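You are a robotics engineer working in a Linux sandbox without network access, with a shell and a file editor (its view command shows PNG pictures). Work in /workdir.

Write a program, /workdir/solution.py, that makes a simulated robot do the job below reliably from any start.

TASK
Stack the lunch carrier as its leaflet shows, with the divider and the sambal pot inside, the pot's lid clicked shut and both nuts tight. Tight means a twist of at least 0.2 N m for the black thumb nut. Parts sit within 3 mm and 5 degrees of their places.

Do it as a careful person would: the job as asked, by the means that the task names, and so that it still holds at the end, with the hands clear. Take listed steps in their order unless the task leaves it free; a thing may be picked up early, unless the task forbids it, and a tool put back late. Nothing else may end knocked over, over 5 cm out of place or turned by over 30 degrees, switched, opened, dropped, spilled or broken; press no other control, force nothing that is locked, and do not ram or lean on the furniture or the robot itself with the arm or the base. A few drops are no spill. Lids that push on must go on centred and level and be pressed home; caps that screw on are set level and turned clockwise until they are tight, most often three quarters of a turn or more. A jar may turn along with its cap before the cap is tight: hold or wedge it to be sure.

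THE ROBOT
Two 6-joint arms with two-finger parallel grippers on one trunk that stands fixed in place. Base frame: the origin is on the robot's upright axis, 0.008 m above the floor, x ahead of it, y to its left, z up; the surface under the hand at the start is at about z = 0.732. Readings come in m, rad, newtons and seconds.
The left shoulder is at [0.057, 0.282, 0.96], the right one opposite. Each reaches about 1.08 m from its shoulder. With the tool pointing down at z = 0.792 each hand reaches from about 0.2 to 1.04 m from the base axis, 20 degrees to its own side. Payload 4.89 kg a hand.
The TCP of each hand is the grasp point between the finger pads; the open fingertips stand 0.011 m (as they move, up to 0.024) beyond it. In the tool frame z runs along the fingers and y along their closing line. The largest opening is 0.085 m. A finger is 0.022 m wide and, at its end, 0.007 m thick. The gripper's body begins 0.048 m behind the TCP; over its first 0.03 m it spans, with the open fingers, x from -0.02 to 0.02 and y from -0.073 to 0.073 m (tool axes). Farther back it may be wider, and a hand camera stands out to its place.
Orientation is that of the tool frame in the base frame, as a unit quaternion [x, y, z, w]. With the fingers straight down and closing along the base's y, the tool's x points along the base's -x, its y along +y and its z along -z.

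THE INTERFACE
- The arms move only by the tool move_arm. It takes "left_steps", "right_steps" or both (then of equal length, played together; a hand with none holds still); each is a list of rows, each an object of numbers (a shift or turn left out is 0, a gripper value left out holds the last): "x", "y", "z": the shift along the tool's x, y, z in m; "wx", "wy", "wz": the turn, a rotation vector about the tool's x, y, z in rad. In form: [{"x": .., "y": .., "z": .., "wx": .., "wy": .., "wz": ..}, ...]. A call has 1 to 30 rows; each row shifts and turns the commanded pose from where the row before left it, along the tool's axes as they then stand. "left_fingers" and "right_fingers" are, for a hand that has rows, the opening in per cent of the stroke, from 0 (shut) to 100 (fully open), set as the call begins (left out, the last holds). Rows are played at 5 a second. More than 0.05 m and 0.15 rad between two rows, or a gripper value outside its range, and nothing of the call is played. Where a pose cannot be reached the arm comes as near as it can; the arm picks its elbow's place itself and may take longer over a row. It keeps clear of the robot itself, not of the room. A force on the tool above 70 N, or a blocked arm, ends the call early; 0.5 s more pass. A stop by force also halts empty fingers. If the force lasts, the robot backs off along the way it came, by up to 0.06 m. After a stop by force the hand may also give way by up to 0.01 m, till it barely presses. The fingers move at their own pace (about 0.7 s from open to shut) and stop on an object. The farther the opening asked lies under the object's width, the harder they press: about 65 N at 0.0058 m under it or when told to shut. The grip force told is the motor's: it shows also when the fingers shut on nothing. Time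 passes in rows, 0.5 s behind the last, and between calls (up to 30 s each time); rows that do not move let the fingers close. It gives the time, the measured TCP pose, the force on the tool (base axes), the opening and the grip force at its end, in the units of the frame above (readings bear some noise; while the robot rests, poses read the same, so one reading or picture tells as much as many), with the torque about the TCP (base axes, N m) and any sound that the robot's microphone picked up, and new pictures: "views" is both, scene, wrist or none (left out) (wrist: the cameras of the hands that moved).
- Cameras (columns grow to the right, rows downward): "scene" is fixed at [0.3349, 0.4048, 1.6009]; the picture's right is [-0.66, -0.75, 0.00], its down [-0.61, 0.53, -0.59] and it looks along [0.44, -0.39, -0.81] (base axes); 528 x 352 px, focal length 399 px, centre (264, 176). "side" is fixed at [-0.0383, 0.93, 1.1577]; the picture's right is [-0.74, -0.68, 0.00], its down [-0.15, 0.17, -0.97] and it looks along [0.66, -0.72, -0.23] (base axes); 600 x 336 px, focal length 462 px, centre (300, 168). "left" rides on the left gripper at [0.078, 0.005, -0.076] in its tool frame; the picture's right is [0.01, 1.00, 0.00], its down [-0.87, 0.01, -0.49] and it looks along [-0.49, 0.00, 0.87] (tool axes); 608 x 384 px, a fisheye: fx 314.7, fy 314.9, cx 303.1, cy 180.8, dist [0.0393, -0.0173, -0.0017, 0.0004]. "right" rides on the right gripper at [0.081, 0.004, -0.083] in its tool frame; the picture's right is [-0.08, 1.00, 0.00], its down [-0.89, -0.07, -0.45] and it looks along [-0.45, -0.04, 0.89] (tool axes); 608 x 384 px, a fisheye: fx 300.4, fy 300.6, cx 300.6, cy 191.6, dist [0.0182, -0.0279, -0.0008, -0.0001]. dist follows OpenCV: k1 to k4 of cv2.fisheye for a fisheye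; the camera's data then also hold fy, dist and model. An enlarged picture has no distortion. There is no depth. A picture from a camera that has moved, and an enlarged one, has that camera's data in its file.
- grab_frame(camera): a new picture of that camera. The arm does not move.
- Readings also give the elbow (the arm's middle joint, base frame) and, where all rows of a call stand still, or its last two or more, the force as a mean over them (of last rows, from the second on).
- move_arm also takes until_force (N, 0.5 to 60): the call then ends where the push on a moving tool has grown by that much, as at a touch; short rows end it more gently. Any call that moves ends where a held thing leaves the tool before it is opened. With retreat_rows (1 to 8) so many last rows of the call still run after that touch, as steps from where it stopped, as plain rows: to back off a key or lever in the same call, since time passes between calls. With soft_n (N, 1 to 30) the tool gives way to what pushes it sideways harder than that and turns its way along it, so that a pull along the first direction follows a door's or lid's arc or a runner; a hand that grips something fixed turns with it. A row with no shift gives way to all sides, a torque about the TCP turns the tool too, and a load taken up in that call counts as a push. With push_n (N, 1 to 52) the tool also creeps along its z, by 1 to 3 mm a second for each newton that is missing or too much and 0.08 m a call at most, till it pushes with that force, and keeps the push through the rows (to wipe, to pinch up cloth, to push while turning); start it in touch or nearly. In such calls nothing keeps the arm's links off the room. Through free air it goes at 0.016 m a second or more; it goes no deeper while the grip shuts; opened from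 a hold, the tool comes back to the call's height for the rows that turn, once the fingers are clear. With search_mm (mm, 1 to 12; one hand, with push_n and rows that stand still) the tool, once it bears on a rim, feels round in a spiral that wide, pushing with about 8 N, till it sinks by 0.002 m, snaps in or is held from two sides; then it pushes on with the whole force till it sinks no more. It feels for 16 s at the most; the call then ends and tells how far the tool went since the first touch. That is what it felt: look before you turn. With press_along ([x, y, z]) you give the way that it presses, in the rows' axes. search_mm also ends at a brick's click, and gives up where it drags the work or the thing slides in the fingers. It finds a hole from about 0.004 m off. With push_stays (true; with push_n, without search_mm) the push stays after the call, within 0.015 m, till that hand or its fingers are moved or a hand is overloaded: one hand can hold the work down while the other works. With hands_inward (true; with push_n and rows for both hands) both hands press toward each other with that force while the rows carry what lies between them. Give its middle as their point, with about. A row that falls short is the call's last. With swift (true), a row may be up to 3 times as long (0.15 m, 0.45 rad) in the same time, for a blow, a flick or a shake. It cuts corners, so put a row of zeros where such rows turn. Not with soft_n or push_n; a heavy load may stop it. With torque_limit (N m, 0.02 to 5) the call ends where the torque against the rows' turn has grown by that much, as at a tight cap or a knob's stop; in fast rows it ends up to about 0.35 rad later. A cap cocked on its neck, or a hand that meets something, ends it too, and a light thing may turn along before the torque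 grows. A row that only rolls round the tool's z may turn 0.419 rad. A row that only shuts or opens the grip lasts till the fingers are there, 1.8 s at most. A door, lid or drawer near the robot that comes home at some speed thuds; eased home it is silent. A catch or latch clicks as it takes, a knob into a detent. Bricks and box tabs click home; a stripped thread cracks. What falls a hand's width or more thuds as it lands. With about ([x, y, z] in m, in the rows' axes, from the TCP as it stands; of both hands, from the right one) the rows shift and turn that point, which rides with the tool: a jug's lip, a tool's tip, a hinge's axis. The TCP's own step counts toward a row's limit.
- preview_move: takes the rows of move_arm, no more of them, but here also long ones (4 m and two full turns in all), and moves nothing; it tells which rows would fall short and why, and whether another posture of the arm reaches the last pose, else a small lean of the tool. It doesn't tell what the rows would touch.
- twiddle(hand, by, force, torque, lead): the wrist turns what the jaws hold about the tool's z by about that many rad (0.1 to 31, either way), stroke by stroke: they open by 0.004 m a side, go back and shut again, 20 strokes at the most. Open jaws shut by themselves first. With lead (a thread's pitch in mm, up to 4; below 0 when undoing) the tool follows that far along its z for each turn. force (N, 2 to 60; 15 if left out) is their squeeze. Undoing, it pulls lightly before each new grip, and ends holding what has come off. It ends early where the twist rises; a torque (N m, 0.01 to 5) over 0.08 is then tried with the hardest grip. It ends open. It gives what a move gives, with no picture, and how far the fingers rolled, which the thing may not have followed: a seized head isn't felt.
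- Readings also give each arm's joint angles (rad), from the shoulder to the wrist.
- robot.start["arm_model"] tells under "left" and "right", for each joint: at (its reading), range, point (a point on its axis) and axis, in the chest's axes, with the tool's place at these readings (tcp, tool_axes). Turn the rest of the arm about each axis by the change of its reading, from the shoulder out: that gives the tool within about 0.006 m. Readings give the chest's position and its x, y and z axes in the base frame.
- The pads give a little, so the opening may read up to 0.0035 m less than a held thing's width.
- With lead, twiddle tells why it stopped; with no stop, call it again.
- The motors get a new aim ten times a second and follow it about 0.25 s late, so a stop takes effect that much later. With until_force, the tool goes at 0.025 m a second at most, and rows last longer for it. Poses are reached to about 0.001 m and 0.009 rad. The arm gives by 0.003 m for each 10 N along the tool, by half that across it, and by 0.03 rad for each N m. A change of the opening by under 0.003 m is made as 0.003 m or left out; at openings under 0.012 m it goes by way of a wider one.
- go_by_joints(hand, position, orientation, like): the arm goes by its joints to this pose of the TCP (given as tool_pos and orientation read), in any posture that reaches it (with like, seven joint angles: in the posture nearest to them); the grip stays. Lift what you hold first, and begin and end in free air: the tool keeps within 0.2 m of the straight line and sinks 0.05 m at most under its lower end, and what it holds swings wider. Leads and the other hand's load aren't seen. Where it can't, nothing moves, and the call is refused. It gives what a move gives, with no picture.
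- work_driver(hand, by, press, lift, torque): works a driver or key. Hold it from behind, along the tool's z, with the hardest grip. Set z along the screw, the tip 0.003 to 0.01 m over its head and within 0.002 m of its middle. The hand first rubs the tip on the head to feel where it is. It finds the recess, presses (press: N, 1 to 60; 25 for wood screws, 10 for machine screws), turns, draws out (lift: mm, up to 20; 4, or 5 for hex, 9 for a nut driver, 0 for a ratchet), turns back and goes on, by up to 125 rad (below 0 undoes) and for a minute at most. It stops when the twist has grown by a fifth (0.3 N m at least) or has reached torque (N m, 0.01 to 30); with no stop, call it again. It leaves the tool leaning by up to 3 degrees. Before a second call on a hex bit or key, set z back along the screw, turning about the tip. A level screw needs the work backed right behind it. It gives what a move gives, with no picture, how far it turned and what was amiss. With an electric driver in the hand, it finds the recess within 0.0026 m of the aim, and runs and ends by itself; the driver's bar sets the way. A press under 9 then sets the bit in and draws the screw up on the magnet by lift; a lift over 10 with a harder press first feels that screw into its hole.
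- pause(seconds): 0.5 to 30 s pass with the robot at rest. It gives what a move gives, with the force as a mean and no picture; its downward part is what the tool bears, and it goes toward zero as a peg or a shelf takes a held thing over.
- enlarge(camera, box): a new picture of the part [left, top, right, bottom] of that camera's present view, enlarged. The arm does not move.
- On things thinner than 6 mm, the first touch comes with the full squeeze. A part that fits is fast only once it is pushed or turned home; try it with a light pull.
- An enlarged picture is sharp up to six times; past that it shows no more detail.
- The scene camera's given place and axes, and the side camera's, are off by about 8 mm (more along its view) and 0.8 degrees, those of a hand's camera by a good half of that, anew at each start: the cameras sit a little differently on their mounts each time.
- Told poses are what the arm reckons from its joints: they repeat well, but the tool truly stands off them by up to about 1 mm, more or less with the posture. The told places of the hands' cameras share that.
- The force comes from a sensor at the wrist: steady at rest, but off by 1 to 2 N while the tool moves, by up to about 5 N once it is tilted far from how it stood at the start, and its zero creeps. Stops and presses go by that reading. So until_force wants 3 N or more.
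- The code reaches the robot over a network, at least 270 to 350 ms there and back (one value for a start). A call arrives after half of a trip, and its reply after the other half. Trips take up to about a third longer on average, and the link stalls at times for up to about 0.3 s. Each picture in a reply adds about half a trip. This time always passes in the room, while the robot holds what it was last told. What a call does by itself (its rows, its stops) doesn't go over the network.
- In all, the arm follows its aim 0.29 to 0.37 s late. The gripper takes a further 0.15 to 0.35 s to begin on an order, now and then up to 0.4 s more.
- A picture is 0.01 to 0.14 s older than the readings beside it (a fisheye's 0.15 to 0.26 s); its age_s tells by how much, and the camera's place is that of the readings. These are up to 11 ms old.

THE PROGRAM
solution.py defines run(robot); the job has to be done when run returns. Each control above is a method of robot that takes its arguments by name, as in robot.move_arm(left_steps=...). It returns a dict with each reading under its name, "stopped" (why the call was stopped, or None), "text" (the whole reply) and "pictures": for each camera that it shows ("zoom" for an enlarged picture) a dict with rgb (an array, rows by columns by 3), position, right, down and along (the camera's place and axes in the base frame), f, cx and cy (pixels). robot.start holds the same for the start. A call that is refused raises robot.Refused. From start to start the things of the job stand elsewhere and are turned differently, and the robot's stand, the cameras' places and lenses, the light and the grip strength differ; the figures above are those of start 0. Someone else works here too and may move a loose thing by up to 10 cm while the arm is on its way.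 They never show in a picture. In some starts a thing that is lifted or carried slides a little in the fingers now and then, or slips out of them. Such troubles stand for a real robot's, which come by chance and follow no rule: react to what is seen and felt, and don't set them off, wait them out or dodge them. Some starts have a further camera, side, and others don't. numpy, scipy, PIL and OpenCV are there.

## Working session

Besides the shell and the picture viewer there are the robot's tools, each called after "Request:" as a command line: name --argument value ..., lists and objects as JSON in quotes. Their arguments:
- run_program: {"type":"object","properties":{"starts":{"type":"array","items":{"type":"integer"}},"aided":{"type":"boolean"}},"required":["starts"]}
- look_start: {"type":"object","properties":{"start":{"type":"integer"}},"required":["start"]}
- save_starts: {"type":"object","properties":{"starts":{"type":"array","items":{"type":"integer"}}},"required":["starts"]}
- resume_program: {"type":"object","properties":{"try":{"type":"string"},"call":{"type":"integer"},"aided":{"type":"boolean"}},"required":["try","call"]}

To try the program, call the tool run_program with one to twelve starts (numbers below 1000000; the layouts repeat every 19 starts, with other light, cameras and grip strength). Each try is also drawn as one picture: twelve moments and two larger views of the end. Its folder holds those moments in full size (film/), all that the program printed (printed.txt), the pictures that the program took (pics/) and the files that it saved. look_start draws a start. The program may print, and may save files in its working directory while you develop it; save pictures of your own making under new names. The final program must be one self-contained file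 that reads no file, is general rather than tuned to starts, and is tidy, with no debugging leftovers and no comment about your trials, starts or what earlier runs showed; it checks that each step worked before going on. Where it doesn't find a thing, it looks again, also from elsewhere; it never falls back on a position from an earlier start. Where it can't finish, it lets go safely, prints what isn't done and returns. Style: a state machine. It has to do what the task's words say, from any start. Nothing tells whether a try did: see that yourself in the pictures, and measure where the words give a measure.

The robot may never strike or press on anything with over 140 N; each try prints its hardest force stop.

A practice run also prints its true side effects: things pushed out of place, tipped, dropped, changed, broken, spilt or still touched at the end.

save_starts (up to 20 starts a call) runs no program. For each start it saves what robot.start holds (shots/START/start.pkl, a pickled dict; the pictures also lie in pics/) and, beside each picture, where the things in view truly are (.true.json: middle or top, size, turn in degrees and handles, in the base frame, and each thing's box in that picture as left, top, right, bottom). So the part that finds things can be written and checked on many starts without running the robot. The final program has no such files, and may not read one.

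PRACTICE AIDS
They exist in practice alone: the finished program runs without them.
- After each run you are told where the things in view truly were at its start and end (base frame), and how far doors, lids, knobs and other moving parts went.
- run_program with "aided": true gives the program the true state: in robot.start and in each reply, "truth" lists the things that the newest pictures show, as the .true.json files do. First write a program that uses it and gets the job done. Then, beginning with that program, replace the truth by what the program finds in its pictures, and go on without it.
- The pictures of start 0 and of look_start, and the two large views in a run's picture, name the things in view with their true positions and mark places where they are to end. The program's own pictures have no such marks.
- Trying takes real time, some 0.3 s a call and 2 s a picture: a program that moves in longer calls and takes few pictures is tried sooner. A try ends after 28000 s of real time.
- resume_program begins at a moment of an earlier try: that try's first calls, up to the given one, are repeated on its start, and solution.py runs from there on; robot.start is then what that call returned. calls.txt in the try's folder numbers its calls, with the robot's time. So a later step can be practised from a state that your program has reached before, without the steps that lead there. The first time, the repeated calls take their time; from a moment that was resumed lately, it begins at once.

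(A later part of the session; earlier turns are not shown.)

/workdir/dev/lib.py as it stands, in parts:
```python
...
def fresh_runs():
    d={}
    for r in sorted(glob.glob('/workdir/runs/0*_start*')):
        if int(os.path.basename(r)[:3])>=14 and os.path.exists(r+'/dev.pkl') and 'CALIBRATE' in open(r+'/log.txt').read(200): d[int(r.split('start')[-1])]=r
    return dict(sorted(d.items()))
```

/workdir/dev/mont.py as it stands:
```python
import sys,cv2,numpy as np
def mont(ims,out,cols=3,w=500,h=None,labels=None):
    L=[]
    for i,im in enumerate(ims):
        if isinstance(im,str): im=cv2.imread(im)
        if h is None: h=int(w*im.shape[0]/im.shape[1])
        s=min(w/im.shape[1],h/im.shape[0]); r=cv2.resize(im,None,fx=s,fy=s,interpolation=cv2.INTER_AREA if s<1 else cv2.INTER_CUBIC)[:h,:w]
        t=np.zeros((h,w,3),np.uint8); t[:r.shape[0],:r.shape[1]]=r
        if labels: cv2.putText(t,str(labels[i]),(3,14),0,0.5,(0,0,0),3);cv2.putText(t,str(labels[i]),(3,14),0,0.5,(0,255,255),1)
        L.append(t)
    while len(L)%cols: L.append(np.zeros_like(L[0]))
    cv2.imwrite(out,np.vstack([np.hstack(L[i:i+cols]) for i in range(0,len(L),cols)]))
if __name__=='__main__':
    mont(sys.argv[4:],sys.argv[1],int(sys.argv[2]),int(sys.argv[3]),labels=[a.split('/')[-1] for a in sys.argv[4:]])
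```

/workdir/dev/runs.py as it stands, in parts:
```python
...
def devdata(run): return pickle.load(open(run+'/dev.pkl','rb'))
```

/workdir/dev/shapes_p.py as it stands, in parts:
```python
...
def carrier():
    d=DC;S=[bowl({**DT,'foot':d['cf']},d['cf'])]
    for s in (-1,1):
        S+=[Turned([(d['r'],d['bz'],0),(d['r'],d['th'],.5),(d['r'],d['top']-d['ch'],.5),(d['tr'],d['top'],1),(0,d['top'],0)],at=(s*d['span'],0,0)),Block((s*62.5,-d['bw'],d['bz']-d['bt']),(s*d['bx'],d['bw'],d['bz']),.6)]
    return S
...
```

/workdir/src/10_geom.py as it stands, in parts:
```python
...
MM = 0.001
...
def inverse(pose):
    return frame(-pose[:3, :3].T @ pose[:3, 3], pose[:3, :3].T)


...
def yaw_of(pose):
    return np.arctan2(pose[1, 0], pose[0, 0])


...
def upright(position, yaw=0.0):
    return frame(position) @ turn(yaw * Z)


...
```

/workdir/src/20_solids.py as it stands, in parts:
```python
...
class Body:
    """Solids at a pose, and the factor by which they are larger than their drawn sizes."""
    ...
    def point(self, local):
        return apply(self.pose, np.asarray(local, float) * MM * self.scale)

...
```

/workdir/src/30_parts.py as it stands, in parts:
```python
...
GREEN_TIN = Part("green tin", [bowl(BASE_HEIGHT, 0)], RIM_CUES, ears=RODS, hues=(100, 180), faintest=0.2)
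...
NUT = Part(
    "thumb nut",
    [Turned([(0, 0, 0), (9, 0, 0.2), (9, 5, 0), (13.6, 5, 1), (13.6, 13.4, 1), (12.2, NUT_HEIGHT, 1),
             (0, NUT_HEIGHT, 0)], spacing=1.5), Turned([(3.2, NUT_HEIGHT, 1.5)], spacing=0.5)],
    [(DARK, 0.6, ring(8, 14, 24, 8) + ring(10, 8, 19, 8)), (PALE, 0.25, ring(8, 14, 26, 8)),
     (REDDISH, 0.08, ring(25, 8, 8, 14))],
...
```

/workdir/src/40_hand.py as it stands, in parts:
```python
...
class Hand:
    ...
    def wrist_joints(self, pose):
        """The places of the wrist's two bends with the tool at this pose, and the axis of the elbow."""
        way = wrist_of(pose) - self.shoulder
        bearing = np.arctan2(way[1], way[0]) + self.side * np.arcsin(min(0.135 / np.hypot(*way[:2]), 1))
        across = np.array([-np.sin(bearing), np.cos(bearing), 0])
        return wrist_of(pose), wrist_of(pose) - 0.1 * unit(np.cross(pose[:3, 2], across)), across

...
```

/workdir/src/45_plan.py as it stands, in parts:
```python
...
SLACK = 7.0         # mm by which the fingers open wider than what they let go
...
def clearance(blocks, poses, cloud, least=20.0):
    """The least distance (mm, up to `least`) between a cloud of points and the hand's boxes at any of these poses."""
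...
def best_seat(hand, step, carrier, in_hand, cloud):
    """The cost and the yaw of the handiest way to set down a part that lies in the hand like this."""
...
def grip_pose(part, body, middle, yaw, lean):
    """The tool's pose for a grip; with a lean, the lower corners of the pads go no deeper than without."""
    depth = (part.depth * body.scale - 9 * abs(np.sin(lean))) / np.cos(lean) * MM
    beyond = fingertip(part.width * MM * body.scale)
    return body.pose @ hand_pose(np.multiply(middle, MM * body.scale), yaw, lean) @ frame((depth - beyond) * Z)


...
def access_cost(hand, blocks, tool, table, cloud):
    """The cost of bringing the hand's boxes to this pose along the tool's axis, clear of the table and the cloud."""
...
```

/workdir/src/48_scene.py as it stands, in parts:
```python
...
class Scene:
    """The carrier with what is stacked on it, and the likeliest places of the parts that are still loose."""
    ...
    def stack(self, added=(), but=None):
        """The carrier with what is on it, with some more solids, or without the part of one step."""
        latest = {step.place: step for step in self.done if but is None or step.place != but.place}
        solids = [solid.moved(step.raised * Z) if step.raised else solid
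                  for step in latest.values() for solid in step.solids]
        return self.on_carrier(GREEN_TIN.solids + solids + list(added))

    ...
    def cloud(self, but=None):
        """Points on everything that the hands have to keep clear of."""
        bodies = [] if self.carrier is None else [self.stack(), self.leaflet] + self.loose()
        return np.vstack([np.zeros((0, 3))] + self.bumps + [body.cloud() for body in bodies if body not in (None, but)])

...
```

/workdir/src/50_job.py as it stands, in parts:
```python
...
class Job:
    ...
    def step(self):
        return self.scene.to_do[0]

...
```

Request:
run_program --starts '[57,58,59,60,61,63,68,70,72,74,75]' --aided true

```text
start 57: the program ran to its end; ended at 1512 s after 631 calls; force stops 0; side effects: none; picture: runs/023_start57/film.png
truly, at the start (base frame, m): green tin middle [0.782, 0.053, 0.82], turned -163.0 degrees; blue divider middle [0.999, -0.291, 0.762], turned 117.0 degrees; yellow tin middle [0.63, 0.248, 0.77], turned -141.0 degrees; sambal pot middle [0.684, -0.034, 0.747], turned -163.0 degrees; red tin middle [0.842, 0.27, 0.77], turned -117.0 degrees; green lid middle [0.959, -0.171, 0.754], turned -59.0 degrees; carrying handle middle [0.862, -0.191, 0.768], turned 123.0 degrees; orange lid middle [0.812, -0.226, 0.747], turned 141.0 degrees; black thumb nut middle [0.86, -0.267, 0.749], turned -28.0 degrees; black thumb nut middle [0.73, -0.378, 0.739], turned 11.0 degrees; tin board middle [0.777, 0.281, 0.737], turned -93.0 degrees
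truly, at the end (base frame, m): green tin middle [0.786, 0.053, 0.82], turned -166.0 degrees; blue divider middle [0.787, 0.053, 0.756], turned -166.0 degrees; yellow tin middle [0.787, 0.053, 0.808], turned -166.0 degrees; sambal pot middle [0.787, 0.053, 0.803], turned 131.0 degrees; red tin middle [0.787, 0.053, 0.858], turned -166.0 degrees; green lid middle [0.786, 0.053, 0.893], turned -166.0 degrees; carrying handle middle [0.787, 0.052, 0.916], turned -166.0 degrees; orange lid middle [0.787, 0.053, 0.817], turned 129.0 degrees; black thumb nut middle [0.716, 0.035, 0.9], turned 108.0 degrees; black thumb nut middle [0.856, 0.071, 0.9], turned 7.0 degrees; checked tea towel middle [0.736, 0.608, 0.754], its own corners [[0.698, 0.675, 0.733], [0.813, 0.685, 0.733], [0.746, 0.548, 0.733], [0.605, 0.562, 0.733]], 21% lying open
insert: the divider was stopped 6 mm over its seat
align: the yellow tin has slid in the fingers
pick: the fingers missed the thumb nut
find_part: the thumb nut isn't where it was seen

start 58: the program ran to its end; ended at 1394 s after 594 calls; force stops 0; side effects: none; picture: runs/023_start58/film.png
truly, at the start (base frame, m): green tin middle [0.626, 0.101, 0.836], turned -99.0 degrees; blue divider middle [0.77, -0.272, 0.778], turned 100.0 degrees; yellow tin middle [0.498, 0.371, 0.785], turned -137.0 degrees; sambal pot middle [0.479, -0.011, 0.762], turned -71.0 degrees; red tin middle [0.679, 0.423, 0.785], turned -80.0 degrees; green lid middle [0.743, -0.104, 0.769], turned -50.0 degrees; carrying handle middle [0.613, -0.126, 0.784], turned -75.0 degrees; orange lid middle [0.638, -0.283, 0.763], turned 79.0 degrees; black thumb nut middle [0.463, -0.266, 0.754], turned 102.0 degrees; black thumb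 nut middle [0.462, -0.21, 0.754], turned 103.0 degrees; lid board middle [0.669, -0.167, 0.759], turned -75.0 degrees; tin board middle [0.603, 0.386, 0.752], turned -79.0 degrees; checked tea towel middle [0.604, 0.671, 0.77], its own corners [[0.576, 0.742, 0.748], [0.691, 0.737, 0.748], [0.606, 0.61, 0.748], [0.468, 0.644, 0.748]], 21% lying open; lunch carrier leaflet middle [0.898, 0.138, 0.88], turned -86.0 degrees
truly, at the end (base frame, m): green tin middle [0.627, 0.101, 0.836], turned -101.0 degrees; blue divider middle [0.629, 0.101, 0.772], turned 79.0 degrees; yellow tin middle [0.628, 0.101, 0.824], turned -101.0 degrees; sambal pot middle [0.627, 0.1, 0.818], turned -52.0 degrees; red tin middle [0.627, 0.101, 0.874], turned 79.0 degrees; green lid middle [0.628, 0.101, 0.909], turned -101.0 degrees; carrying handle middle [0.628, 0.101, 0.932], turned 79.0 degrees; orange lid middle [0.627, 0.1, 0.832], turned 97.0 degrees; black thumb nut middle [0.613, 0.03, 0.916], turned 164.0 degrees; black thumb nut middle [0.642, 0.172, 0.916], turned 61.0 degrees; tin board middle [0.603, 0.386, 0.752], turned -79.0 degrees; checked tea towel middle [0.604, 0.671, 0.77], its own corners [[0.576, 0.742, 0.748], [0.691, 0.737, 0.748], [0.606, 0.61, 0.748], [0.468, 0.644, 0.748]], 21% lying open; lid board middle [0.669, -0.167, 0.759], turned -75.0 degrees
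lift: the right arm was stopped in row 5 (right hand): the held thing left the tool; the commanded pose is now the measured one

start 59: the program ran to its end; ended at 1398 s after 602 calls; force stops 0; side effects: none; picture: runs/023_start59/film.png
truly, at the start (base frame, m): green tin middle [0.771, 0.032, 0.843], turned -107.0 degrees; blue divider middle [0.846, -0.4, 0.78], turned 90.0 degrees; yellow tin middle [0.679, 0.278, 0.786], turned 109.0 degrees; sambal pot middle [0.658, 0.013, 0.763], turned -82.0 degrees; red tin middle [0.839, 0.277, 0.786], turned -29.0 degrees; green lid middle [0.845, -0.233, 0.771], turned 75.0 degrees; carrying handle middle [0.741, -0.328, 0.786], turned 96.0 degrees; orange lid middle [0.646, -0.243, 0.763], turned -174.0 degrees; black thumb nut middle [0.583, -0.349, 0.755], turned 27.0 degrees; black thumb nut middle [0.631, -0.361, 0.765], turned 129.0 degrees; lid board middle [0.761, -0.297, 0.759], turned -89.0 degrees; tin board middle [0.767, 0.259, 0.751], turned -84.0 degrees
truly, at the end (base frame, m): green tin middle [0.771, 0.031, 0.843], turned -109.0 degrees; blue divider middle [0.771, 0.032, 0.773], turned 70.0 degrees; yellow tin middle [0.772, 0.032, 0.829], turned 71.0 degrees; sambal pot middle [0.772, 0.031, 0.823], turned -92.0 degrees; red tin middle [0.772, 0.031, 0.883], turned 71.0 degrees; green lid middle [0.771, 0.031, 0.921], turned 71.0 degrees; carrying handle middle [0.772, 0.031, 0.946], turned -110.0 degrees; orange lid middle [0.772, 0.031, 0.838], turned -153.0 degrees; black thumb nut middle [0.797, 0.105, 0.928], turned -119.0 degrees; black thumb nut middle [0.745, -0.042, 0.928], turned 115.0 degrees; lid board middle [0.761, -0.297, 0.759], turned -89.0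 degrees
pick: the orange lid has been moved
lift: the right arm was stopped in row 5 (right hand): the held thing left the tool; the commanded pose is now the measured one

start 60: the program ran to its end; ended at 1203 s after 535 calls; force stops 0; side effects: none; picture: runs/023_start60/film.png
truly, at the start (base frame, m): green tin middle [0.695, 0.03, 0.827], turned -61.0 degrees; blue divider middle [0.771, -0.344, 0.766], turned 98.0 degrees; yellow tin middle [0.671, 0.296, 0.773], turned -136.0 degrees; sambal pot middle [0.503, -0.09, 0.75], turned -52.0 degrees; red tin middle [0.507, 0.231, 0.773], turned 83.0 degrees; green lid middle [0.761, -0.237, 0.758], turned -127.0 degrees; carrying handle middle [0.632, -0.205, 0.773], turned 87.0 degrees; orange lid middle [0.563, -0.207, 0.751], turned 69.0 degrees; black thumb nut middle [0.518, -0.327, 0.742], turned -86.0 degrees; black thumb nut middle [0.587, -0.263, 0.752], turned 94.0 degrees; tin board middle [0.583, 0.273, 0.739], turned -70.0 degrees; lid board middle [0.687, -0.242, 0.747], turned -82.0 degrees; checked tea towel middle [0.619, 0.585, 0.757], its own corners [[0.59, 0.656, 0.736], [0.706, 0.651, 0.736], [0.621, 0.524, 0.736], [0.483, 0.557, 0.736]], 21% lying open; lunch carrier leaflet middle [0.917, 0.054, 0.867], turned -85.0 degrees
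truly, at the end (base frame, m): green tin middle [0.698, 0.03, 0.827], turned -63.0 degrees; blue divider middle [0.698, 0.03, 0.76], turned 117.0 degrees; yellow tin middle [0.698, 0.03, 0.814], turned 117.0 degrees; sambal pot middle [0.697, 0.03, 0.808], turned -55.0 degrees; red tin middle [0.698, 0.029, 0.866], turned -63.0 degrees; green lid middle [0.698, 0.029, 0.902], turned -63.0 degrees; carrying handle middle [0.699, 0.03, 0.926], turned -63.0 degrees; orange lid middle [0.697, 0.03, 0.823], turned 76.0 degrees; black thumb nut middle [0.732, -0.037, 0.909], turned 148.0 degrees; black thumb nut middle [0.664, 0.097, 0.91], turned 144.0 degrees; checked tea towel middle [0.619, 0.585, 0.757], its own corners [[0.59, 0.656, 0.736], [0.706, 0.651, 0.736], [0.621, 0.524, 0.736], [0.483, 0.557, 0.736]], 21% lying open; tin board middle [0.583, 0.273, 0.739], turned -70.0 degrees; lid board middle [0.687, -0.242, 0.747], turned -82.0 degrees

start 61: the program ran to its end; ended at 1285 s after 542 calls; force stops 0; side effects: none; picture: runs/023_start61/film.png
truly, at the start (base frame, m): green tin middle [0.775, 0.032, 0.829], turned 13.0 degrees; blue divider middle [0.889, -0.357, 0.767], turned 99.0 degrees; yellow tin middle [0.56, 0.288, 0.774], turned -7.0 degrees; sambal pot middle [0.566, -0.065, 0.75], turned -66.0 degrees; red tin middle [0.752, 0.255, 0.774], turned 174.0 degrees; green lid middle [0.833, -0.18, 0.758], turned 54.0 degrees; carrying handle middle [0.738, -0.23, 0.773], turned 118.0 degrees; orange lid middle [0.671, -0.255, 0.751], turned -24.0 degrees; black thumb nut middle [0.576, -0.29, 0.742], turned -55.0 degrees; black thumb nut middle [0.669, -0.39, 0.752], turned -112.0 degrees; tin board middle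 [0.684, 0.26, 0.739], turned -82.0 degrees; lid board middle [0.774, -0.257, 0.747], turned -73.0 degrees
truly, at the end (base frame, m): green tin middle [0.777, 0.032, 0.829], turned 9.0 degrees; blue divider middle [0.777, 0.034, 0.76], turned 9.0 degrees; yellow tin middle [0.777, 0.032, 0.815], turned 9.0 degrees; sambal pot middle [0.777, 0.032, 0.81], turned -76.0 degrees; red tin middle [0.778, 0.032, 0.869], turned -171.0 degrees; green lid middle [0.778, 0.032, 0.906], turned 9.0 degrees; carrying handle middle [0.777, 0.031, 0.931], turned -171.0 degrees; orange lid middle [0.777, 0.032, 0.825], turned -44.0 degrees; black thumb nut middle [0.853, 0.045, 0.914], turned 12.0 degrees; black thumb nut middle [0.701, 0.02, 0.913], turned 113.0 degrees; checked tea towel middle [0.642, 0.572, 0.757], its own corners [[0.607, 0.641, 0.735], [0.723, 0.647, 0.735], [0.65, 0.512, 0.735], [0.509, 0.533, 0.735]], 21% lying open; tin board middle [0.684, 0.26, 0.739], turned -82.0 degrees

start 63: the program ran to its end; ended at 1568 s after 667 calls; force stops 0; side effects: none; picture: runs/023_start63/film.png
truly, at the start (base frame, m): green tin middle [0.784, -0.062, 0.843], turned 167.0 degrees; blue divider middle [0.712, -0.476, 0.782], turned 69.0 degrees; yellow tin middle [0.657, 0.189, 0.79], turned -71.0 degrees; sambal pot middle [0.606, -0.127, 0.765], turned 60.0 degrees; red tin middle [0.865, 0.164, 0.79], turned -87.0 degrees; green lid middle [0.75, -0.32, 0.773], turned 12.0 degrees; carrying handle middle [0.65, -0.279, 0.788], turned 61.0 degrees; orange lid middle [0.565, -0.266, 0.766], turned 67.0 degrees; black thumb nut middle [0.55, -0.314, 0.768], turned -165.0 degrees; black thumb nut middle [0.53, -0.419, 0.768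], turned -153.0 degrees; tin board middle [0.796, 0.164, 0.755], turned -101.0 degrees; lid board middle [0.683, -0.342, 0.762], turned -103.0 degrees; checked tea towel middle [0.881, 0.468, 0.772], its own corners [[0.874, 0.545, 0.751], [0.983, 0.507, 0.751], [0.866, 0.409, 0.751], [0.743, 0.48, 0.751]], 21% lying open
truly, at the end (base frame, m): green tin middle [0.787, -0.061, 0.843], turned 166.0 degrees; blue divider middle [0.788, -0.061, 0.776], turned 166.0 degrees; yellow tin middle [0.787, -0.061, 0.83], turned -14.0 degrees; sambal pot middle [0.786, -0.061, 0.824], turned 66.0 degrees; red tin middle [0.787, -0.061, 0.883], turned 166.0 degrees; green lid middle [0.788, -0.061, 0.92], turned 166.0 degrees; carrying handle middle [0.788, -0.06, 0.944], turned -14.0 degrees; orange lid middle [0.786, -0.061, 0.839], turned 58.0 degrees; black thumb nut middle [0.713, -0.043, 0.927], turned -16.0 degrees; black thumb nut middle [0.861, -0.079, 0.927], turned 150.0 degrees; lid board middle [0.682, -0.343, 0.762], turned -103.0 degrees
lift: the right arm was stopped in row 7 (right hand): the held thing left the tool; the commanded pose is now the measured one
pick: the fingers missed the divider
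lift: the divider has to be righted
carry: the right arm was stopped in row 5 (right hand): the held thing left the tool; the commanded pose is now the measured one
lift: the right arm was stopped in row 7 (right hand): the held thing left the tool; the commanded pose is now the measured one

start 68: the program ran to its end; ended at 1826 s after 790 calls; force stops 0; side effects: none; picture: runs/023_start68/film.png
truly, at the start (base frame, m): green tin middle [0.83, -0.03, 0.842], turned -51.0 degrees; blue divider middle [0.974, -0.34, 0.779], turned 112.0 degrees; yellow tin middle [0.81, 0.316, 0.786], turned 159.0 degrees; sambal pot middle [0.679, -0.007, 0.763], turned 21.0 degrees; red tin middle [0.621, 0.188, 0.786], turned -153.0 degrees; green lid middle [0.946, -0.236, 0.77], turned -21.0 degrees; carrying handle middle [0.832, -0.255, 0.786], turned 112.0 degrees; orange lid middle [0.772, -0.272, 0.763], turned 20.0 degrees; black thumb nut middle [0.856, -0.375, 0.765], turned 52.0 degrees; black thumb nut middle [0.714, -0.347, 0.754], turned 157.0 degrees; tin board middle [0.741, 0.227, 0.751], turned -73.0 degrees; checked tea towel middle [0.672, 0.524, 0.769], its own corners [[0.632, 0.589, 0.747], [0.746, 0.605, 0.747], [0.686, 0.464, 0.747], [0.544, 0.472, 0.747]], 21% lying open; lid board middle [0.879, -0.273, 0.759], turned -75.0 degrees
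truly, at the end (base frame, m): green tin middle [0.832, -0.034, 0.842], turned -53.0 degrees; blue divider middle [0.834, -0.033, 0.773], turned -53.0 degrees; yellow tin middle [0.833, -0.034, 0.829], turned 128.0 degrees; sambal pot middle [0.834, -0.035, 0.823], turned 20.0 degrees; red tin middle [0.833, -0.033, 0.883], turned 128.0 degrees; green lid middle [0.833, -0.032, 0.92], turned -53.0 degrees; carrying handle middle [0.833, -0.034, 0.945], turned 127.0 degrees; orange lid middle [0.834, -0.035, 0.838], turned 18.0 degrees; black thumb nut middle [0.784, 0.028, 0.928], turned -141.0 degrees; black thumb nut middle [0.879, -0.095, 0.928], turned 96.0 degrees; checked tea towel middle [0.672, 0.524, 0.769], its own corners [[0.632, 0.589, 0.747], [0.746, 0.605, 0.747], [0.686, 0.464, 0.747], [0.544, 0.472, 0.747]], 21% lying open
inspect: the right arm was stopped in row 10 (right hand): the held thing left the tool; the commanded pose is now the measured one
lift: the divider has to be righted
find_part: the handle isn't where it was seen
pick: the fingers missed the thumb nut
find_part: the thumb nut isn't where it was seen

start 70: the program ran to its end; ended at 1295 s after 513 calls; force stops 0; side effects: none; picture: runs/023_start70/film.png
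truly, at the start (base frame, m): green tin middle [0.767, 0.044, 0.836], turned -117.0 degrees; blue divider middle [0.88, -0.299, 0.778], turned 103.0 degrees; yellow tin middle [0.54, 0.252, 0.786], turned 68.0 degrees; sambal pot middle [0.604, 0.008, 0.762], turned 115.0 degrees; red tin middle [0.752, 0.307, 0.786], turned -78.0 degrees; green lid middle [0.857, -0.149, 0.769], turned -10.0 degrees; carrying handle middle [0.757, -0.193, 0.784], turned 129.0 degrees; orange lid middle [0.654, -0.166, 0.762], turned -153.0 degrees; black thumb nut middle [0.631, -0.274, 0.754], turned -165.0 degrees; black thumb nut middle [0.704, -0.331, 0.764], turned 41.0 degrees; lid board middle [0.792, -0.222, 0.759], turned -77.0 degrees; tin board middle [0.671, 0.29, 0.752], turned -78.0 degrees
truly, at the end (base frame, m): green tin middle [0.766, 0.042, 0.836], turned -121.0 degrees; blue divider middle [0.765, 0.041, 0.772], turned 59.0 degrees; yellow tin middle [0.765, 0.042, 0.824], turned -121.0 degrees; sambal pot middle [0.765, 0.042, 0.818], turned 114.0 degrees; red tin middle [0.766, 0.042, 0.874], turned -121.0 degrees; green lid middle [0.766, 0.042, 0.909], turned -122.0 degrees; carrying handle middle [0.766, 0.041, 0.933], turned -122.0 degrees; orange lid middle [0.765, 0.042, 0.833], turned -144.0 degrees; black thumb nut middle [0.803, 0.104, 0.917], turned -160.0 degrees; black thumb nut middle [0.728, -0.021, 0.916], turned -169.0 degrees; checked tea towel middle [0.642, 0.595, 0.769], its own corners [[0.606, 0.663, 0.748], [0.721, 0.67, 0.748], [0.651, 0.535, 0.748], [0.509, 0.553, 0.748]], 21% lying open; tin board middle [0.671, 0.29, 0.752], turned -78.0 degrees

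start 72: the program ran to its end; ended at 1246 s after 558 calls; force stops 0; side effects: none; picture: runs/023_start72/film.png
truly, at the start (base frame, m): green tin middle [0.811, -0.006, 0.822], turned 62.0 degrees; blue divider middle [0.826, -0.329, 0.764], turned 105.0 degrees; yellow tin middle [0.674, 0.286, 0.771], turned -171.0 degrees; sambal pot middle [0.572, 0.04, 0.749], turned -91.0 degrees; red tin middle [0.856, 0.271, 0.771], turned -13.0 degrees; green lid middle [0.783, -0.197, 0.756], turned -164.0 degrees; carrying handle middle [0.678, -0.237, 0.77], turned 101.0 degrees; orange lid middle [0.622, -0.251, 0.749], turned 126.0 degrees; black thumb nut middle [0.535, -0.245, 0.741], turned -76.0 degrees; black thumb nut middle [0.589, -0.32, 0.741], turned 81.0 degrees; lid board middle [0.744, -0.261, 0.745], turned -79.0 degrees; tin board middle [0.77, 0.268, 0.739], turned -94.0 degrees
truly, at the end (base frame, m): green tin middle [0.811, -0.004, 0.822], turned 57.0 degrees; blue divider middle [0.811, -0.004, 0.758], turned 57.0 degrees; yellow tin middle [0.812, -0.005, 0.81], turned -123.0 degrees; sambal pot middle [0.811, -0.005, 0.804], turned -83.0 degrees; red tin middle [0.811, -0.004, 0.86], turned 57.0 degrees; green lid middle [0.811, -0.004, 0.894], turned -123.0 degrees; carrying handle middle [0.811, -0.004, 0.918], turned -124.0 degrees; orange lid middle [0.811, -0.005, 0.818], turned 130.0 degrees; black thumb nut middle [0.772, -0.064, 0.902], turned -34.0 degrees; black thumb nut middle [0.851, 0.057, 0.902], turned -21.0 degrees; lid board middle [0.744, -0.261, 0.745], turned -79.0 degrees

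start 74: the program ran to its end; ended at 1314 s after 557 calls; force stops 0; side effects: none; picture: runs/023_start74/film.png
truly, at the start (base frame, m): green tin middle [0.715, 0.008, 0.843], turned -107.0 degrees; blue divider middle [0.742, -0.351, 0.778], turned 90.0 degrees; yellow tin middle [0.548, 0.286, 0.783], turned 21.0 degrees; sambal pot middle [0.505, -0.09, 0.761], turned 137.0 degrees; red tin middle [0.771, 0.254, 0.785], turned -127.0 degrees; green lid middle [0.726, -0.211, 0.769], turned 110.0 degrees; carrying handle middle [0.616, -0.236, 0.785], turned 128.0 degrees; orange lid middle [0.525, -0.286, 0.762], turned 131.0 degrees; black thumb nut middle [0.618, -0.356, 0.763], turned -132.0 degrees; black thumb nut middle [0.46, -0.332, 0.753], turned 18.0 degrees; lid board middle [0.649, -0.269, 0.758], turned -75.0 degrees; tin board middle [0.709, 0.237, 0.75], turned -95.0 degrees
truly, at the end (base frame, m): green tin middle [0.718, 0.01, 0.843], turned -110.0 degrees; blue divider middle [0.718, 0.01, 0.772], turned 70.0 degrees; yellow tin middle [0.717, 0.01, 0.829], turned 70.0 degrees; sambal pot middle [0.717, 0.011, 0.823], turned 147.0 degrees; red tin middle [0.717, 0.01, 0.884], turned -110.0 degrees; green lid middle [0.718, 0.01, 0.922], turned 70.0 degrees; carrying handle middle [0.719, 0.01, 0.948], turned -110.0 degrees; orange lid middle [0.717, 0.011, 0.838], turned 141.0 degrees; black thumb nut middle [0.745, 0.085, 0.93], turned 6.0 degrees; black thumb nut middle [0.691, -0.065, 0.93], turned -9.0 degrees; lid board middle [0.649, -0.269, 0.758], turned -75.0 degrees; checked tea towel middle [0.744, 0.567, 0.767], its own corners [[0.728, 0.642, 0.746], [0.841, 0.618, 0.746], [0.737, 0.506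, 0.746], [0.606, 0.562, 0.746]], 21% lying open
align: the green lid isn't in the fingers as it should be

start 75: the program ran to its end; ended at 1034 s after 462 calls; force stops 0; side effects: tin nut1 on the floor; picture: runs/023_start75/film.png
truly, at the start (base frame, m): green tin middle [0.813, 0.059, 0.837], turned -163.0 degrees; blue divider middle [0.922, -0.31, 0.773], turned 105.0 degrees; yellow tin middle [0.776, 0.327, 0.781], turned 154.0 degrees; sambal pot middle [0.604, 0.066, 0.756], turned -15.0 degrees; red tin middle [0.569, 0.29, 0.781], turned 62.0 degrees; green lid middle [0.907, -0.178, 0.764], turned 64.0 degrees; carrying handle middle [0.703, -0.167, 0.78], turned -169.0 degrees; orange lid middle [0.71, -0.257, 0.756], turned -44.0 degrees; black thumb nut middle [0.646, -0.348, 0.747], turned -35.0 degrees; black thumb nut middle [0.792, -0.357, 0.758], turned -143.0 degrees; tin board middle [0.706, 0.279, 0.745], turned -72.0 degrees; lid board middle [0.834, -0.236, 0.752], turned -73.0 degrees
truly, at the end (base frame, m): green tin middle [0.813, 0.06, 0.837], turned -163.0 degrees; blue divider middle [0.813, 0.06, 0.766], turned -163.0 degrees; yellow tin middle [0.814, 0.059, 0.823], turned -163.0 degrees; sambal pot middle [0.814, 0.06, 0.817], turned -27.0 degrees; red tin middle [0.814, 0.06, 0.878], turned 18.0 degrees; green lid middle [0.812, 0.059, 0.917], turned 17.0 degrees; carrying handle middle [0.814, 0.059, 0.942], turned -163.0 degrees; orange lid middle [0.814, 0.06, 0.833], turned -67.0 degrees; black thumb nut middle [0.737, 0.036, 0.932], turned -28.0 degrees; black thumb nut middle [-0.172, -0.541, 0.007], turned -83.0 degrees; checked tea towel middle [0.687, 0.579, 0.762], its own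 corners [[0.652, 0.647, 0.74], [0.767, 0.653, 0.74], [0.695, 0.519, 0.74], [0.554, 0.539, 0.74]], 21% lying open; tin board middle [0.706, 0.279, 0.745], turned -72.0 degrees
pick: there is no room to take the thumb nut
pick: there is no room to take the thumb nut
pick: there is no room to take the thumb nut
pick: there is no room to take the thumb nut
pick: there is no room to take the thumb nut
pick: there is no room to take the thumb nut
pick: there is no room to take the thumb nut
pick: there is no room to take the thumb nut
pick: there is no room to take the thumb nut
pick: there is no room to take the thumb nut
pick: there is no room to take the thumb nut
pick: there is no room to take the thumb nut
find_part: the thumb nut isn't where it was seen
not done: fit the thumb nut, start the thumb nut, tighten the thumb nut, tighten the thumb nut
```

```bash
cd /workdir && . dev/env; cat dev/lg; grep -n -v '   \.' runs/023_start75/log.txt | grep -A70 -m1 'FIND_PART thumb' | cut -c1-210
```

```text
#!/bin/bash
# lg RUN START 'from-regex' ['to-regex'] [grep]
f=$(ls -d /workdir/runs/$(printf %03d $1)_*start$2)/log.txt
sed -n "/$3/,/${4:-ZZZZ}/p" $f | grep -E "${5:-.}" | sed -E "s/move_arm //; s/_steps//; s/'(left|right)_fingers'/f/; s/the force on the tool[^\"']*//; s/ +/ /g; s/[',]//g; s/\[ /[/g; s/ \]/]/g" | cut -c1-${W:-170}
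349:[257 541s] ===== FIND_PART thumb nut cpu 98
353:[262 554s] tumbled 0.84 0.84 0.40 1.00
354:[262 554s] N76 part m 0.83 [ 645.84 -347.35  740.63] yaw 0.03 tilt 0.00  likeness=0.95 found=True
355:[262 554s] ===== PICK thumb nut cpu 100
356:[262 554s] grip 0.01 [ 0.    0.    0.65 -0.35  0.74  0.  ]
358:[264 558s] N77 near m 0.84 [ 645.46 -347.49  740.53] yaw 0.03 tilt 0.00  moved=[-0.38 -0.14 -0.1 ]
361:[266 564s] ===== LIFT thumb nut cpu 100
363:[268 566s] N78 load m 0.76 [ 645.22 -348.14  785.46] yaw 0.03 tilt 0.25  d=[-0.05 -0.54  0.27 -3.1   3.09 -0.03]
364:[268 566s] ===== INSPECT thumb nut cpu 101
365:[268 566s] ===== CARRY thumb nut cpu 101
366:[268 566s] seat 0.00 6.11
369:[272 574s] N79 stack m 0.54 [813.26  59.07 740.3 ] yaw 17.30 tilt 0.00 
370:[272 574s] seat 0.00 6.11
371:[272 574s] ===== ALIGN thumb nut cpu 105
372:[273 574s] N80 load m 0.62 [ 742.99   66.02 1026.13] yaw 7.14 tilt 0.07  d=[-0.26 -0.01  0.03 -0.19  2.32 -0.02]
375:[276 583s] N81 load m 0.76 [737.58  35.56 947.37] yaw 7.14 tilt 0.10  d=[ 0.05  0.11  0.05 -0.14 -0.23  0.  ]
376:[276 583s] N82 host m 0.81 [812.86  59.38 740.44] yaw 17.22 tilt 0.00  moved=[-0.4   0.32  0.14]
377:[276 583s] N83 host1 m 0.89 [813.1   59.52 740.44] yaw 17.22 tilt 0.00  moved=[0.23 0.14 0.  ]
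378:[276 583s] ===== INSERT thumb nut cpu 106
381:[278 588s] inserted 7.44 [-0.55  0.18  7.87 -1.06 -6.31  0.03]
382:[278 588s] ===== RELEASE thumb nut cpu 106
385:[280 592s] ===== CHECK thumb nut cpu 106
388:[284 597s] N84 stack m 0.52 [813.14  58.86 739.63] yaw 17.33 tilt 0.00 
389:[284 597s] N85 check m 0.83 [736.83  35.63 924.44] yaw 17.33 tilt 0.15  d=[-0.33  0.56  8.04  1.67 -1.97  0.07]
390:[284 597s] ===== FIND_PART thumb nut cpu 111
394:[289 609s] tumbled 0.81 0.82 0.23 1.00
395:[289 609s] N86 part m 0.81 [ 791.58 -356.85  751.01] yaw 0.12 tilt 0.00  likeness=0.95 found=True
396:[289 609s] ===== PICK thumb nut cpu 114
397:[289 609s] grip inf None
398:[289 609s] SETBACK there is no room to take the thumb nut
399:[289 609s] ===== SEARCH thumb nut cpu 115
403:[294 621s] N87 stack m 0.54 [813.01  59.54 740.49] yaw 17.01 tilt 0.00 
404:[294 621s] N88 check m 0.29 [887.13  81.51 922.45] yaw 17.03 tilt 2.09  d=[ -2.14  -0.67   5.19 -32.9  -15.75   0.24]
409:[302 639s] stock thumb nut [([0.796, -0.358, 0.74], 0.88), ([0.848, 0.288, 0.74], 0.5), ([0.842, 0.266, 0.75], 0.46), ([0.874, 0.268, 0.74], 0.46), ([0.758, 0.074, 0.74], 0.38), ([0.754, 0.016, 0.75], 0.38)
410:[302 639s] ===== FIND_PART thumb nut cpu 122
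414:[307 648s] tumbled 0.70 0.72 179.66 0.54
415:[307 648s] N89 part m 0.69 [ 791.75 -356.87  750.63] yaw 0.00 tilt 0.00  likeness=0.95 found=True
416:[307 648s] ===== PICK thumb nut cpu 125
417:[307 648s] grip inf None
418:[307 648s] SETBACK there is no room to take the thumb nut
419:[307 648s] ===== DRAG thumb nut cpu 126
420:[307 648s] drag [-0.04  0.    0.  ] [ 0.79 -0.36  0.79]
428:[314 668s] ===== FIND_PART thumb nut cpu 126
432:[319 675s] tumbled 0.83 0.83 0.37 1.00
433:[319 675s] N90 part m 0.82 [ 752.36 -357.61  750.64] yaw -0.00 tilt 0.00  likeness=0.95 found=True
434:[319 675s] ===== PICK thumb nut cpu 129
435:[319 675s] grip inf None
436:[319 675s] SETBACK there is no room to take the thumb nut
437:[319 675s] ===== DRAG thumb nut cpu 130
438:[319 675s] drag [-0.04  0.    0.  ] [ 0.75 -0.36  0.79]
446:[326 695s] ===== FIND_PART thumb nut cpu 131
450:[331 701s] tumbled 0.82 0.82 0.72 1.00
451:[331 701s] N91 part m 0.82 [ 712.68 -357.58  750.66] yaw 0.00 tilt 0.00  likeness=0.90 found=True
452:[331 701s] ===== PICK thumb nut cpu 133
453:[331 701s] grip inf None
454:[331 701s] SETBACK there is no room to take the thumb nut
455:[331 701s] ===== DRAG thumb nut cpu 134
456:[331 701s] drag [-0.04  0.    0.  ] [ 0.71 -0.36  0.79]
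463:[337 719s] ===== FIND_PART thumb nut cpu 135
467:[342 726s] tumbled 0.78 0.78 1.21 1.00
468:[342 726s] N92 part m 0.77 [ 694.9  -358.48  740.55] yaw 0.08 tilt 0.00  likeness=0.90 found=True
469:[342 726s] ===== PICK thumb nut cpu 137
470:[342 726s] grip inf None
471:[342 726s] SETBACK there is no room to take the thumb nut
472:[342 726s] ===== DRAG thumb nut cpu 138
473:[342 726s] drag [-0.04  0.    0.  ] [ 0.69 -0.36  0.78]
480:[348 744s] ===== FIND_PART thumb nut cpu 139
484:[353 750s] N93 part m 0.84 [ 656.17 -358.35  740.46] yaw -0.01 tilt 0.00  likeness=0.95 found=True
485:[353 750s] ===== PICK thumb nut cpu 140
486:[353 750s] grip inf None
487:[353 750s] SETBACK there is no room to take the thumb nut
```

```bash
cd /workdir && . dev/env && cat dev/runs.py; cat > /tmp/a.py <<'E'
from lib import *
D=devdata('runs/023_start75');S=D['states'][289];print(S['state'],S['carrier'][1],S['arm_model']['right']['point'][0])
class R: start=pickle.load(open('shots/0/start.pkl','rb'))
R.start['arm_model']=S['arm_model']
H={n:Hand(R,n) for n in('left','right')}
for n in H: H[n].bracket=S['hands'][n]['bracket']
sc=Scene();sc.carrier=Body(GREEN_TIN.solids,*S['carrier'][:2]);sc.done,sc.to_do=sc.to_do[:8],sc.to_do[8:];step=sc.to_do[0]
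nut=Body(NUT.solids,*S['target'][:2]);cloud=sc.stack().cloud()
def stretch(h,pose):
    _,inner,across=h.wrist_joints(pose);span=inner-h.shoulder;return np.linalg.norm(span-across*(span@across))
for h in H.values():
  for lean in (0,.15,.3,.45,.53,.6,.7,-.3):
    tool=grip_pose(NUT,nut,10.5*Z,0,lean);ih=inverse(tool)@nut.pose
    blocks=h.blocks((NUT.width*nut.scale+SLACK)*MM);o=[]
    for yaw in np.radians(np.arange(-60,61,20)):
        t=upright(sc.carrier.point(step.seat+4*Z),yaw_of(sc.carrier.pose)+yaw)@inverse(ih)
        o.append(f'{stretch(h,t):.3f}/{clearance(blocks,[t],cloud):.0f}')
    print(h.name,lean,'acc %.1f'%access_cost(h,h.blocks((NUT.width*nut.scale+15)*MM),tool,sc.table,cloud),'seat %.1f'%best_seat(h,step,sc.carrier,ih,cloud)[0],*o)
E
python /tmp/a.py
```

```text
import glob,pickle,json,cv2,os
def rundir(r): return glob.glob(f'/workdir/runs/{int(r.split("_")[0]):03d}_*start{r.split("_")[1]}')[0] if '_' in r else glob.glob(f'/workdir/runs/{int(r):03d}_*')[0]
def picfile(run,num):
    calls=[int(l.split()[0]) for l in open(run+'/calls.txt') if l.split()[-1] in('enlarge','grab_frame')]
    files=sorted((f for f in glob.glob(run+'/pics/*.png') if '/000_' not in f),key=lambda f:int(os.path.basename(f).split('_')[0]))
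    return files[calls.index(num)-len(calls)]
def devdata(run): return pickle.load(open(run+'/dev.pkl','rb'))
PICK 1.0584777754064194 [0.06, -0.42, 0.0]
left 0 acc inf seat inf 0.818/0 0.818/4 0.818/9 0.818/10 0.818/9 0.818/4 0.818/0
left 0.15 acc inf seat 0.0 0.780/0 0.777/0 0.779/8 0.786/10 0.797/8 0.811/0 0.825/0
left 0.3 acc inf seat 0.0 0.742/0 0.737/0 0.741/1 0.755/9 0.777/1 0.803/0 0.832/0
left 0.45 acc inf seat 0.4 0.706/0 0.698/0 0.706/0 0.726/6 0.758/0 0.797/0 0.839/0
left 0.53 acc inf seat 0.4 0.688/0 0.680/0 0.688/0 0.712/4 0.748/0 0.793/0 0.843/0
left 0.6 acc inf seat 0.3 0.673/0 0.664/0 0.674/0 0.701/3 0.741/0 0.791/0 0.847/0
left 0.7 acc inf seat 0.2 0.653/0 0.644/0 0.656/0 0.686/2 0.731/0 0.787/0 0.852/0
left -0.3 acc inf seat inf 0.897/5 0.903/11 0.899/11 0.886/11 0.864/11 0.837/11 0.807/5
right 0 acc 0.0 seat inf 0.891/0 0.891/4 0.891/9 0.891/10 0.891/9 0.891/4 0.891/0
right 0.15 acc 0.0 seat inf 0.879/0 0.866/0 0.856/8 0.851/10 0.850/8 0.854/0 0.862/0
right 0.3 acc 0.0 seat inf 0.868/0 0.843/0 0.823/1 0.812/9 0.810/1 0.818/0 0.835/0
right 0.45 acc 0.0 seat inf 0.858/0 0.821/0 0.793/0 0.776/1 0.773/0 0.784/0 0.808/0
right 0.53 acc 0.0 seat inf 0.853/0 0.810/0 0.778/0 0.758/0 0.754/0 0.766/0 0.795/0
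right 0.6 acc 0.0 seat inf 0.849/0 0.802/0 0.766/0 0.744/0 0.739/0 0.752/0 0.783/0
right 0.7 acc 0.0 seat inf 0.843/0 0.790/0 0.750/0 0.725/0 0.719/0 0.734/0 0.768/0
right -0.3 acc 0.0 seat inf 0.917/5 0.943/11 0.963/11 0.974/11 0.975/11 0.966/11 0.949/5
```

```bash
cd /workdir && . dev/env && cat > /tmp/a.py <<'E'
from lib import *
R={}
for s,r in fresh_runs().items():
    D=devdata(r);T={}
    for k,v in sorted(D['truth'].items()):
        if k<45:
            for t in v: T.setdefault(t['name'],t)
    sc=[x for x in D['states'].values() if x['carrier'] is not None][-1]['carrier'][1]
    if 'green tin' in T: R.setdefault(s%19,[]).append(f"{s}: {T['green tin']['centre'][:2]} {T['green tin']['yaw']:.0f} z{T['green tin']['foot_top_z'][0]} s{sc:.3f}")
for L in sorted(R): print(L,*R[L],sep=' | ')
E
python /tmp/a.py
```

```text
0 | 0: [0.782, 0.053] -163 z0.732 s0.957 | 19: [0.782, 0.053] -163 z0.732 s0.958 | 57: [0.782, 0.053] -163 z0.732 s0.960
1 | 1: [0.626, 0.101] -99 z0.747 s0.970 | 20: [0.626, 0.101] -99 z0.747 s0.966 | 58: [0.626, 0.101] -99 z0.747 s0.970
2 | 21: [0.771, 0.032] -107 z0.747 s1.041 | 59: [0.771, 0.032] -107 z0.747 s1.039
3 | 3: [0.695, 0.03] -61 z0.735 s0.999 | 22: [0.695, 0.03] -61 z0.735 s1.000 | 60: [0.695, 0.03] -61 z0.735 s1.002
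4 | 23: [0.775, 0.032] 13 z0.734 s1.029 | 61: [0.775, 0.032] 13 z0.734 s1.027
5 | 24: [0.742, 0.056] 87 z0.73 s1.055 | 43: [0.742, 0.056] 87 z0.73 s1.055
6 | 25: [0.784, -0.062] 167 z0.75 s1.014 | 63: [0.784, -0.062] 167 z0.75 s1.020
7 | 26: [0.668, 0.025] -98 z0.735 s1.062 | 45: [0.668, 0.025] -98 z0.735 s1.066
8 | 8: [0.727, 0.029] 25 z0.745 s0.946 | 27: [0.727, 0.029] 25 z0.745 s0.943 | 46: [0.727, 0.029] 25 z0.745 s0.946
9 | 28: [0.73, 0.043] -173 z0.737 s1.057 | 47: [0.73, 0.043] -173 z0.737 s1.056
10 | 29: [0.748, -0.045] 53 z0.741 s0.925 | 48: [0.748, -0.045] 53 z0.741 s0.923
11 | 11: [0.83, -0.03] -51 z0.746 s1.038 | 30: [0.83, -0.03] -51 z0.746 s1.042 | 68: [0.83, -0.03] -51 z0.746 s1.041
12 | 31: [0.736, 0.059] 87 z0.742 s1.071 | 50: [0.736, 0.059] 87 z0.742 s1.070
13 | 32: [0.767, 0.044] -117 z0.747 s0.970 | 70: [0.767, 0.044] -117 z0.747 s0.971
14 | 33: [0.611, 0.052] -78 z0.735 s0.965 | 52: [0.611, 0.052] -78 z0.735 s0.966
15 | 53: [0.811, -0.006] 62 z0.734 s0.962 | 72: [0.811, -0.006] 62 z0.734 s0.961
16 | 54: [0.772, 0.076] 93 z0.746 s0.991
17 | 36: [0.715, 0.008] -107 z0.745 s1.063 | 74: [0.715, 0.008] -107 z0.745 s1.064
18 | 18: [0.813, 0.059] -163 z0.739 s1.062 | 37: [0.813, 0.06] -163 z0.739 s1.061 | 56: [0.813, 0.059] -163 z0.739 s1.058 | 75: [0.813, 0.059] -163 z0.739 s1.058
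```

```bash
cd /workdir && . dev/env && for s in 58 59 63; do echo "#### $s"; grep -B9 'SETBACK.*held thing' runs/023_start$s/log.txt | sed -E "s/move_arm //; s/_steps//; s/'(left|right)_fingers'/f/; s/ +/ /g; s/[',]//g" | grep -v 'N[0-9]* \|SETB' | cut -c1-150 | tail -n 24; done
```

```text
#### 58
[49 103s] ===== PICK divider cpu 27
[49 103s] grip 0.27 [ 0.18 0.15 0.77 -0.27 0.76 0. ]
[50 108s] . {right: 5} [ 731.9 -278.3 850.7] F[0.5 -1.6 0.7] T[0.24 0.09 0.02] o17.6 g0.1 
[52 111s] . {right: 9 until_force: 4.0} [ 739.3 -276.8 807.8] F[0.7 -0.2 0.6] T[0.04 0.13 0.0] o17.6 g0.1 
[53 113s] . {right: 1 f: 0.0} [ 739.3 -276.8 807.9] F[0.3 -0.2 0.5] T[0.03 0.07 -0.02] o2.8 g57.2 
[53 113s] ===== LIFT divider cpu 28
[54 115s] . {right: 7} [ 739.4 -276.9 847.7] F[0.0 -0.7 0.0] T[0.09 0.01 -0.02] o0.0 g50.6 {stopped: stopped in row 5 (right hand): the held thing lef
#### 59
[223 485s] ===== PICK green lid cpu 86
[223 485s] grip 0.01 [-0.26 0. 0.84 -0.23 0.76 0. ]
[224 490s] . {right: 6} [ 845.1 -231.7 841.6] F[0.0 0.1 -0.1] T[-0.03 0.02 0.01] o36.8 g0.1 
[226 493s] . {right: 10 until_force: 4.0} [ 843.7 -231.6 795.5] F[0.1 -0.1 -0.2] T[-0.01 0.02 0.02] o36.8 g0.1 
[227 495s] . {right: 1 f: 0.0} [ 843.7 -231.6 795.7] F[-0.3 -0.3 1.0] T[-0.1 0.14 -0.01] o22.8 g70.5 
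[227 495s] ===== LIFT green lid cpu 86
[228 497s] . {right: 7} [ 843.6 -231.8 834.4] F[-0.2 0.2 -0.6] T[-0.05 -0.02 0.01] o0.0 g55.9 {stopped: stopped in row 5 (right hand): the held thing 
#### 63
[49 104s] ===== PICK divider cpu 25
[49 104s] grip 0.34 [-0.36 0. 0.71 -0.48 0.76 0. ]
[50 107s] . {right: 5} [ 683.8 -465.1 855.5] F[-0.5 -0.4 0.7] T[0.07 -0.06 -0.01] o18.4 g0.0 
[52 111s] . {right: 9 until_force: 4.0} [ 683.3 -466.5 810.3] F[0.2 -0.3 0.4] T[0.04 0.02 -0.01] o18.4 g0.1 
[53 113s] . {right: 1 f: 0.0} [ 683.5 -466.2 810.3] F[0.2 -0.4 0.4] T[0.07 0.04 0.0] o2.7 g66.0 
[53 113s] ===== LIFT divider cpu 25
[54 115s] . {right: 7} [ 683.4 -466.2 855.4] F[0.1 0.1 0.1] T[0.01 0.01 0.01] o0.0 g58.0 {stopped: stopped in row 7 (right hand): the held thing left 
--
[270 598s] . {right: 10 until_force: 4.0} [ 749.7 -321.8 797.4] F[-0.5 -0.5 -0.5] T[0.1 -0.05 -0.02] o36.7 g0.1 
[271 600s] . {right: 1 f: 0.0} [ 749.6 -321.8 797.3] F[-0.7 -0.9 0.5] T[0.16 -0.06 0.0] o22.4 g71.2 
[271 600s] ===== LIFT green lid cpu 106
[272 603s] . {right: 7} [ 749.1 -321.8 842.4] F[-0.8 -0.9 -1.9] T[0.14 -0.08 -0.02] o22.4 g72.5 
[273 603s] ===== INSPECT green lid cpu 106
[273 603s] ===== CARRY green lid cpu 106
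[273 603s] seat 0.11 0.00
[274 606s] . {right: 25} [ 750.6 -307.9 931.1] F[-0.6 -0.6 -0.6] T[0.11 -0.08 -0.02] o0.0 g57.3 {stopped: stopped in row 5 (right hand): the held thin
--
[292 644s] ===== PICK green lid cpu 120
[292 644s] grip 0.22 [-1.35 0. 0.75 -0.32 0.76 0. ]
[293 651s] . {right: 12} [ 748. -321.7 841.7] F[-0.7 -1.2 0.2] T[0.19 -0.07 -0.02] o36.0 g0.0 
[295 654s] . {right: 9 until_force: 4.0} [ 747.8 -321.6 797.8] F[-0.3 -0.8 -0.2] T[0.15 -0.01 -0.02] o36.0 g0.0 
[296 656s] . {right: 1 f: 0.0} [ 747.9 -321.6 797.7] F[0.1 -0.8 -0.3] T[0.16 -0.01 -0.03] o22.4 g71.7 
[296 656s] ===== LIFT green lid cpu 120
[297 658s] . {right: 7} [ 748.1 -321.7 842.7] F[-0.6 -0.9 -0.9] T[0.16 -0.06 -0.04] o0.0 g43.8 {stopped: stopped in row 7 (right hand): the held thing
```

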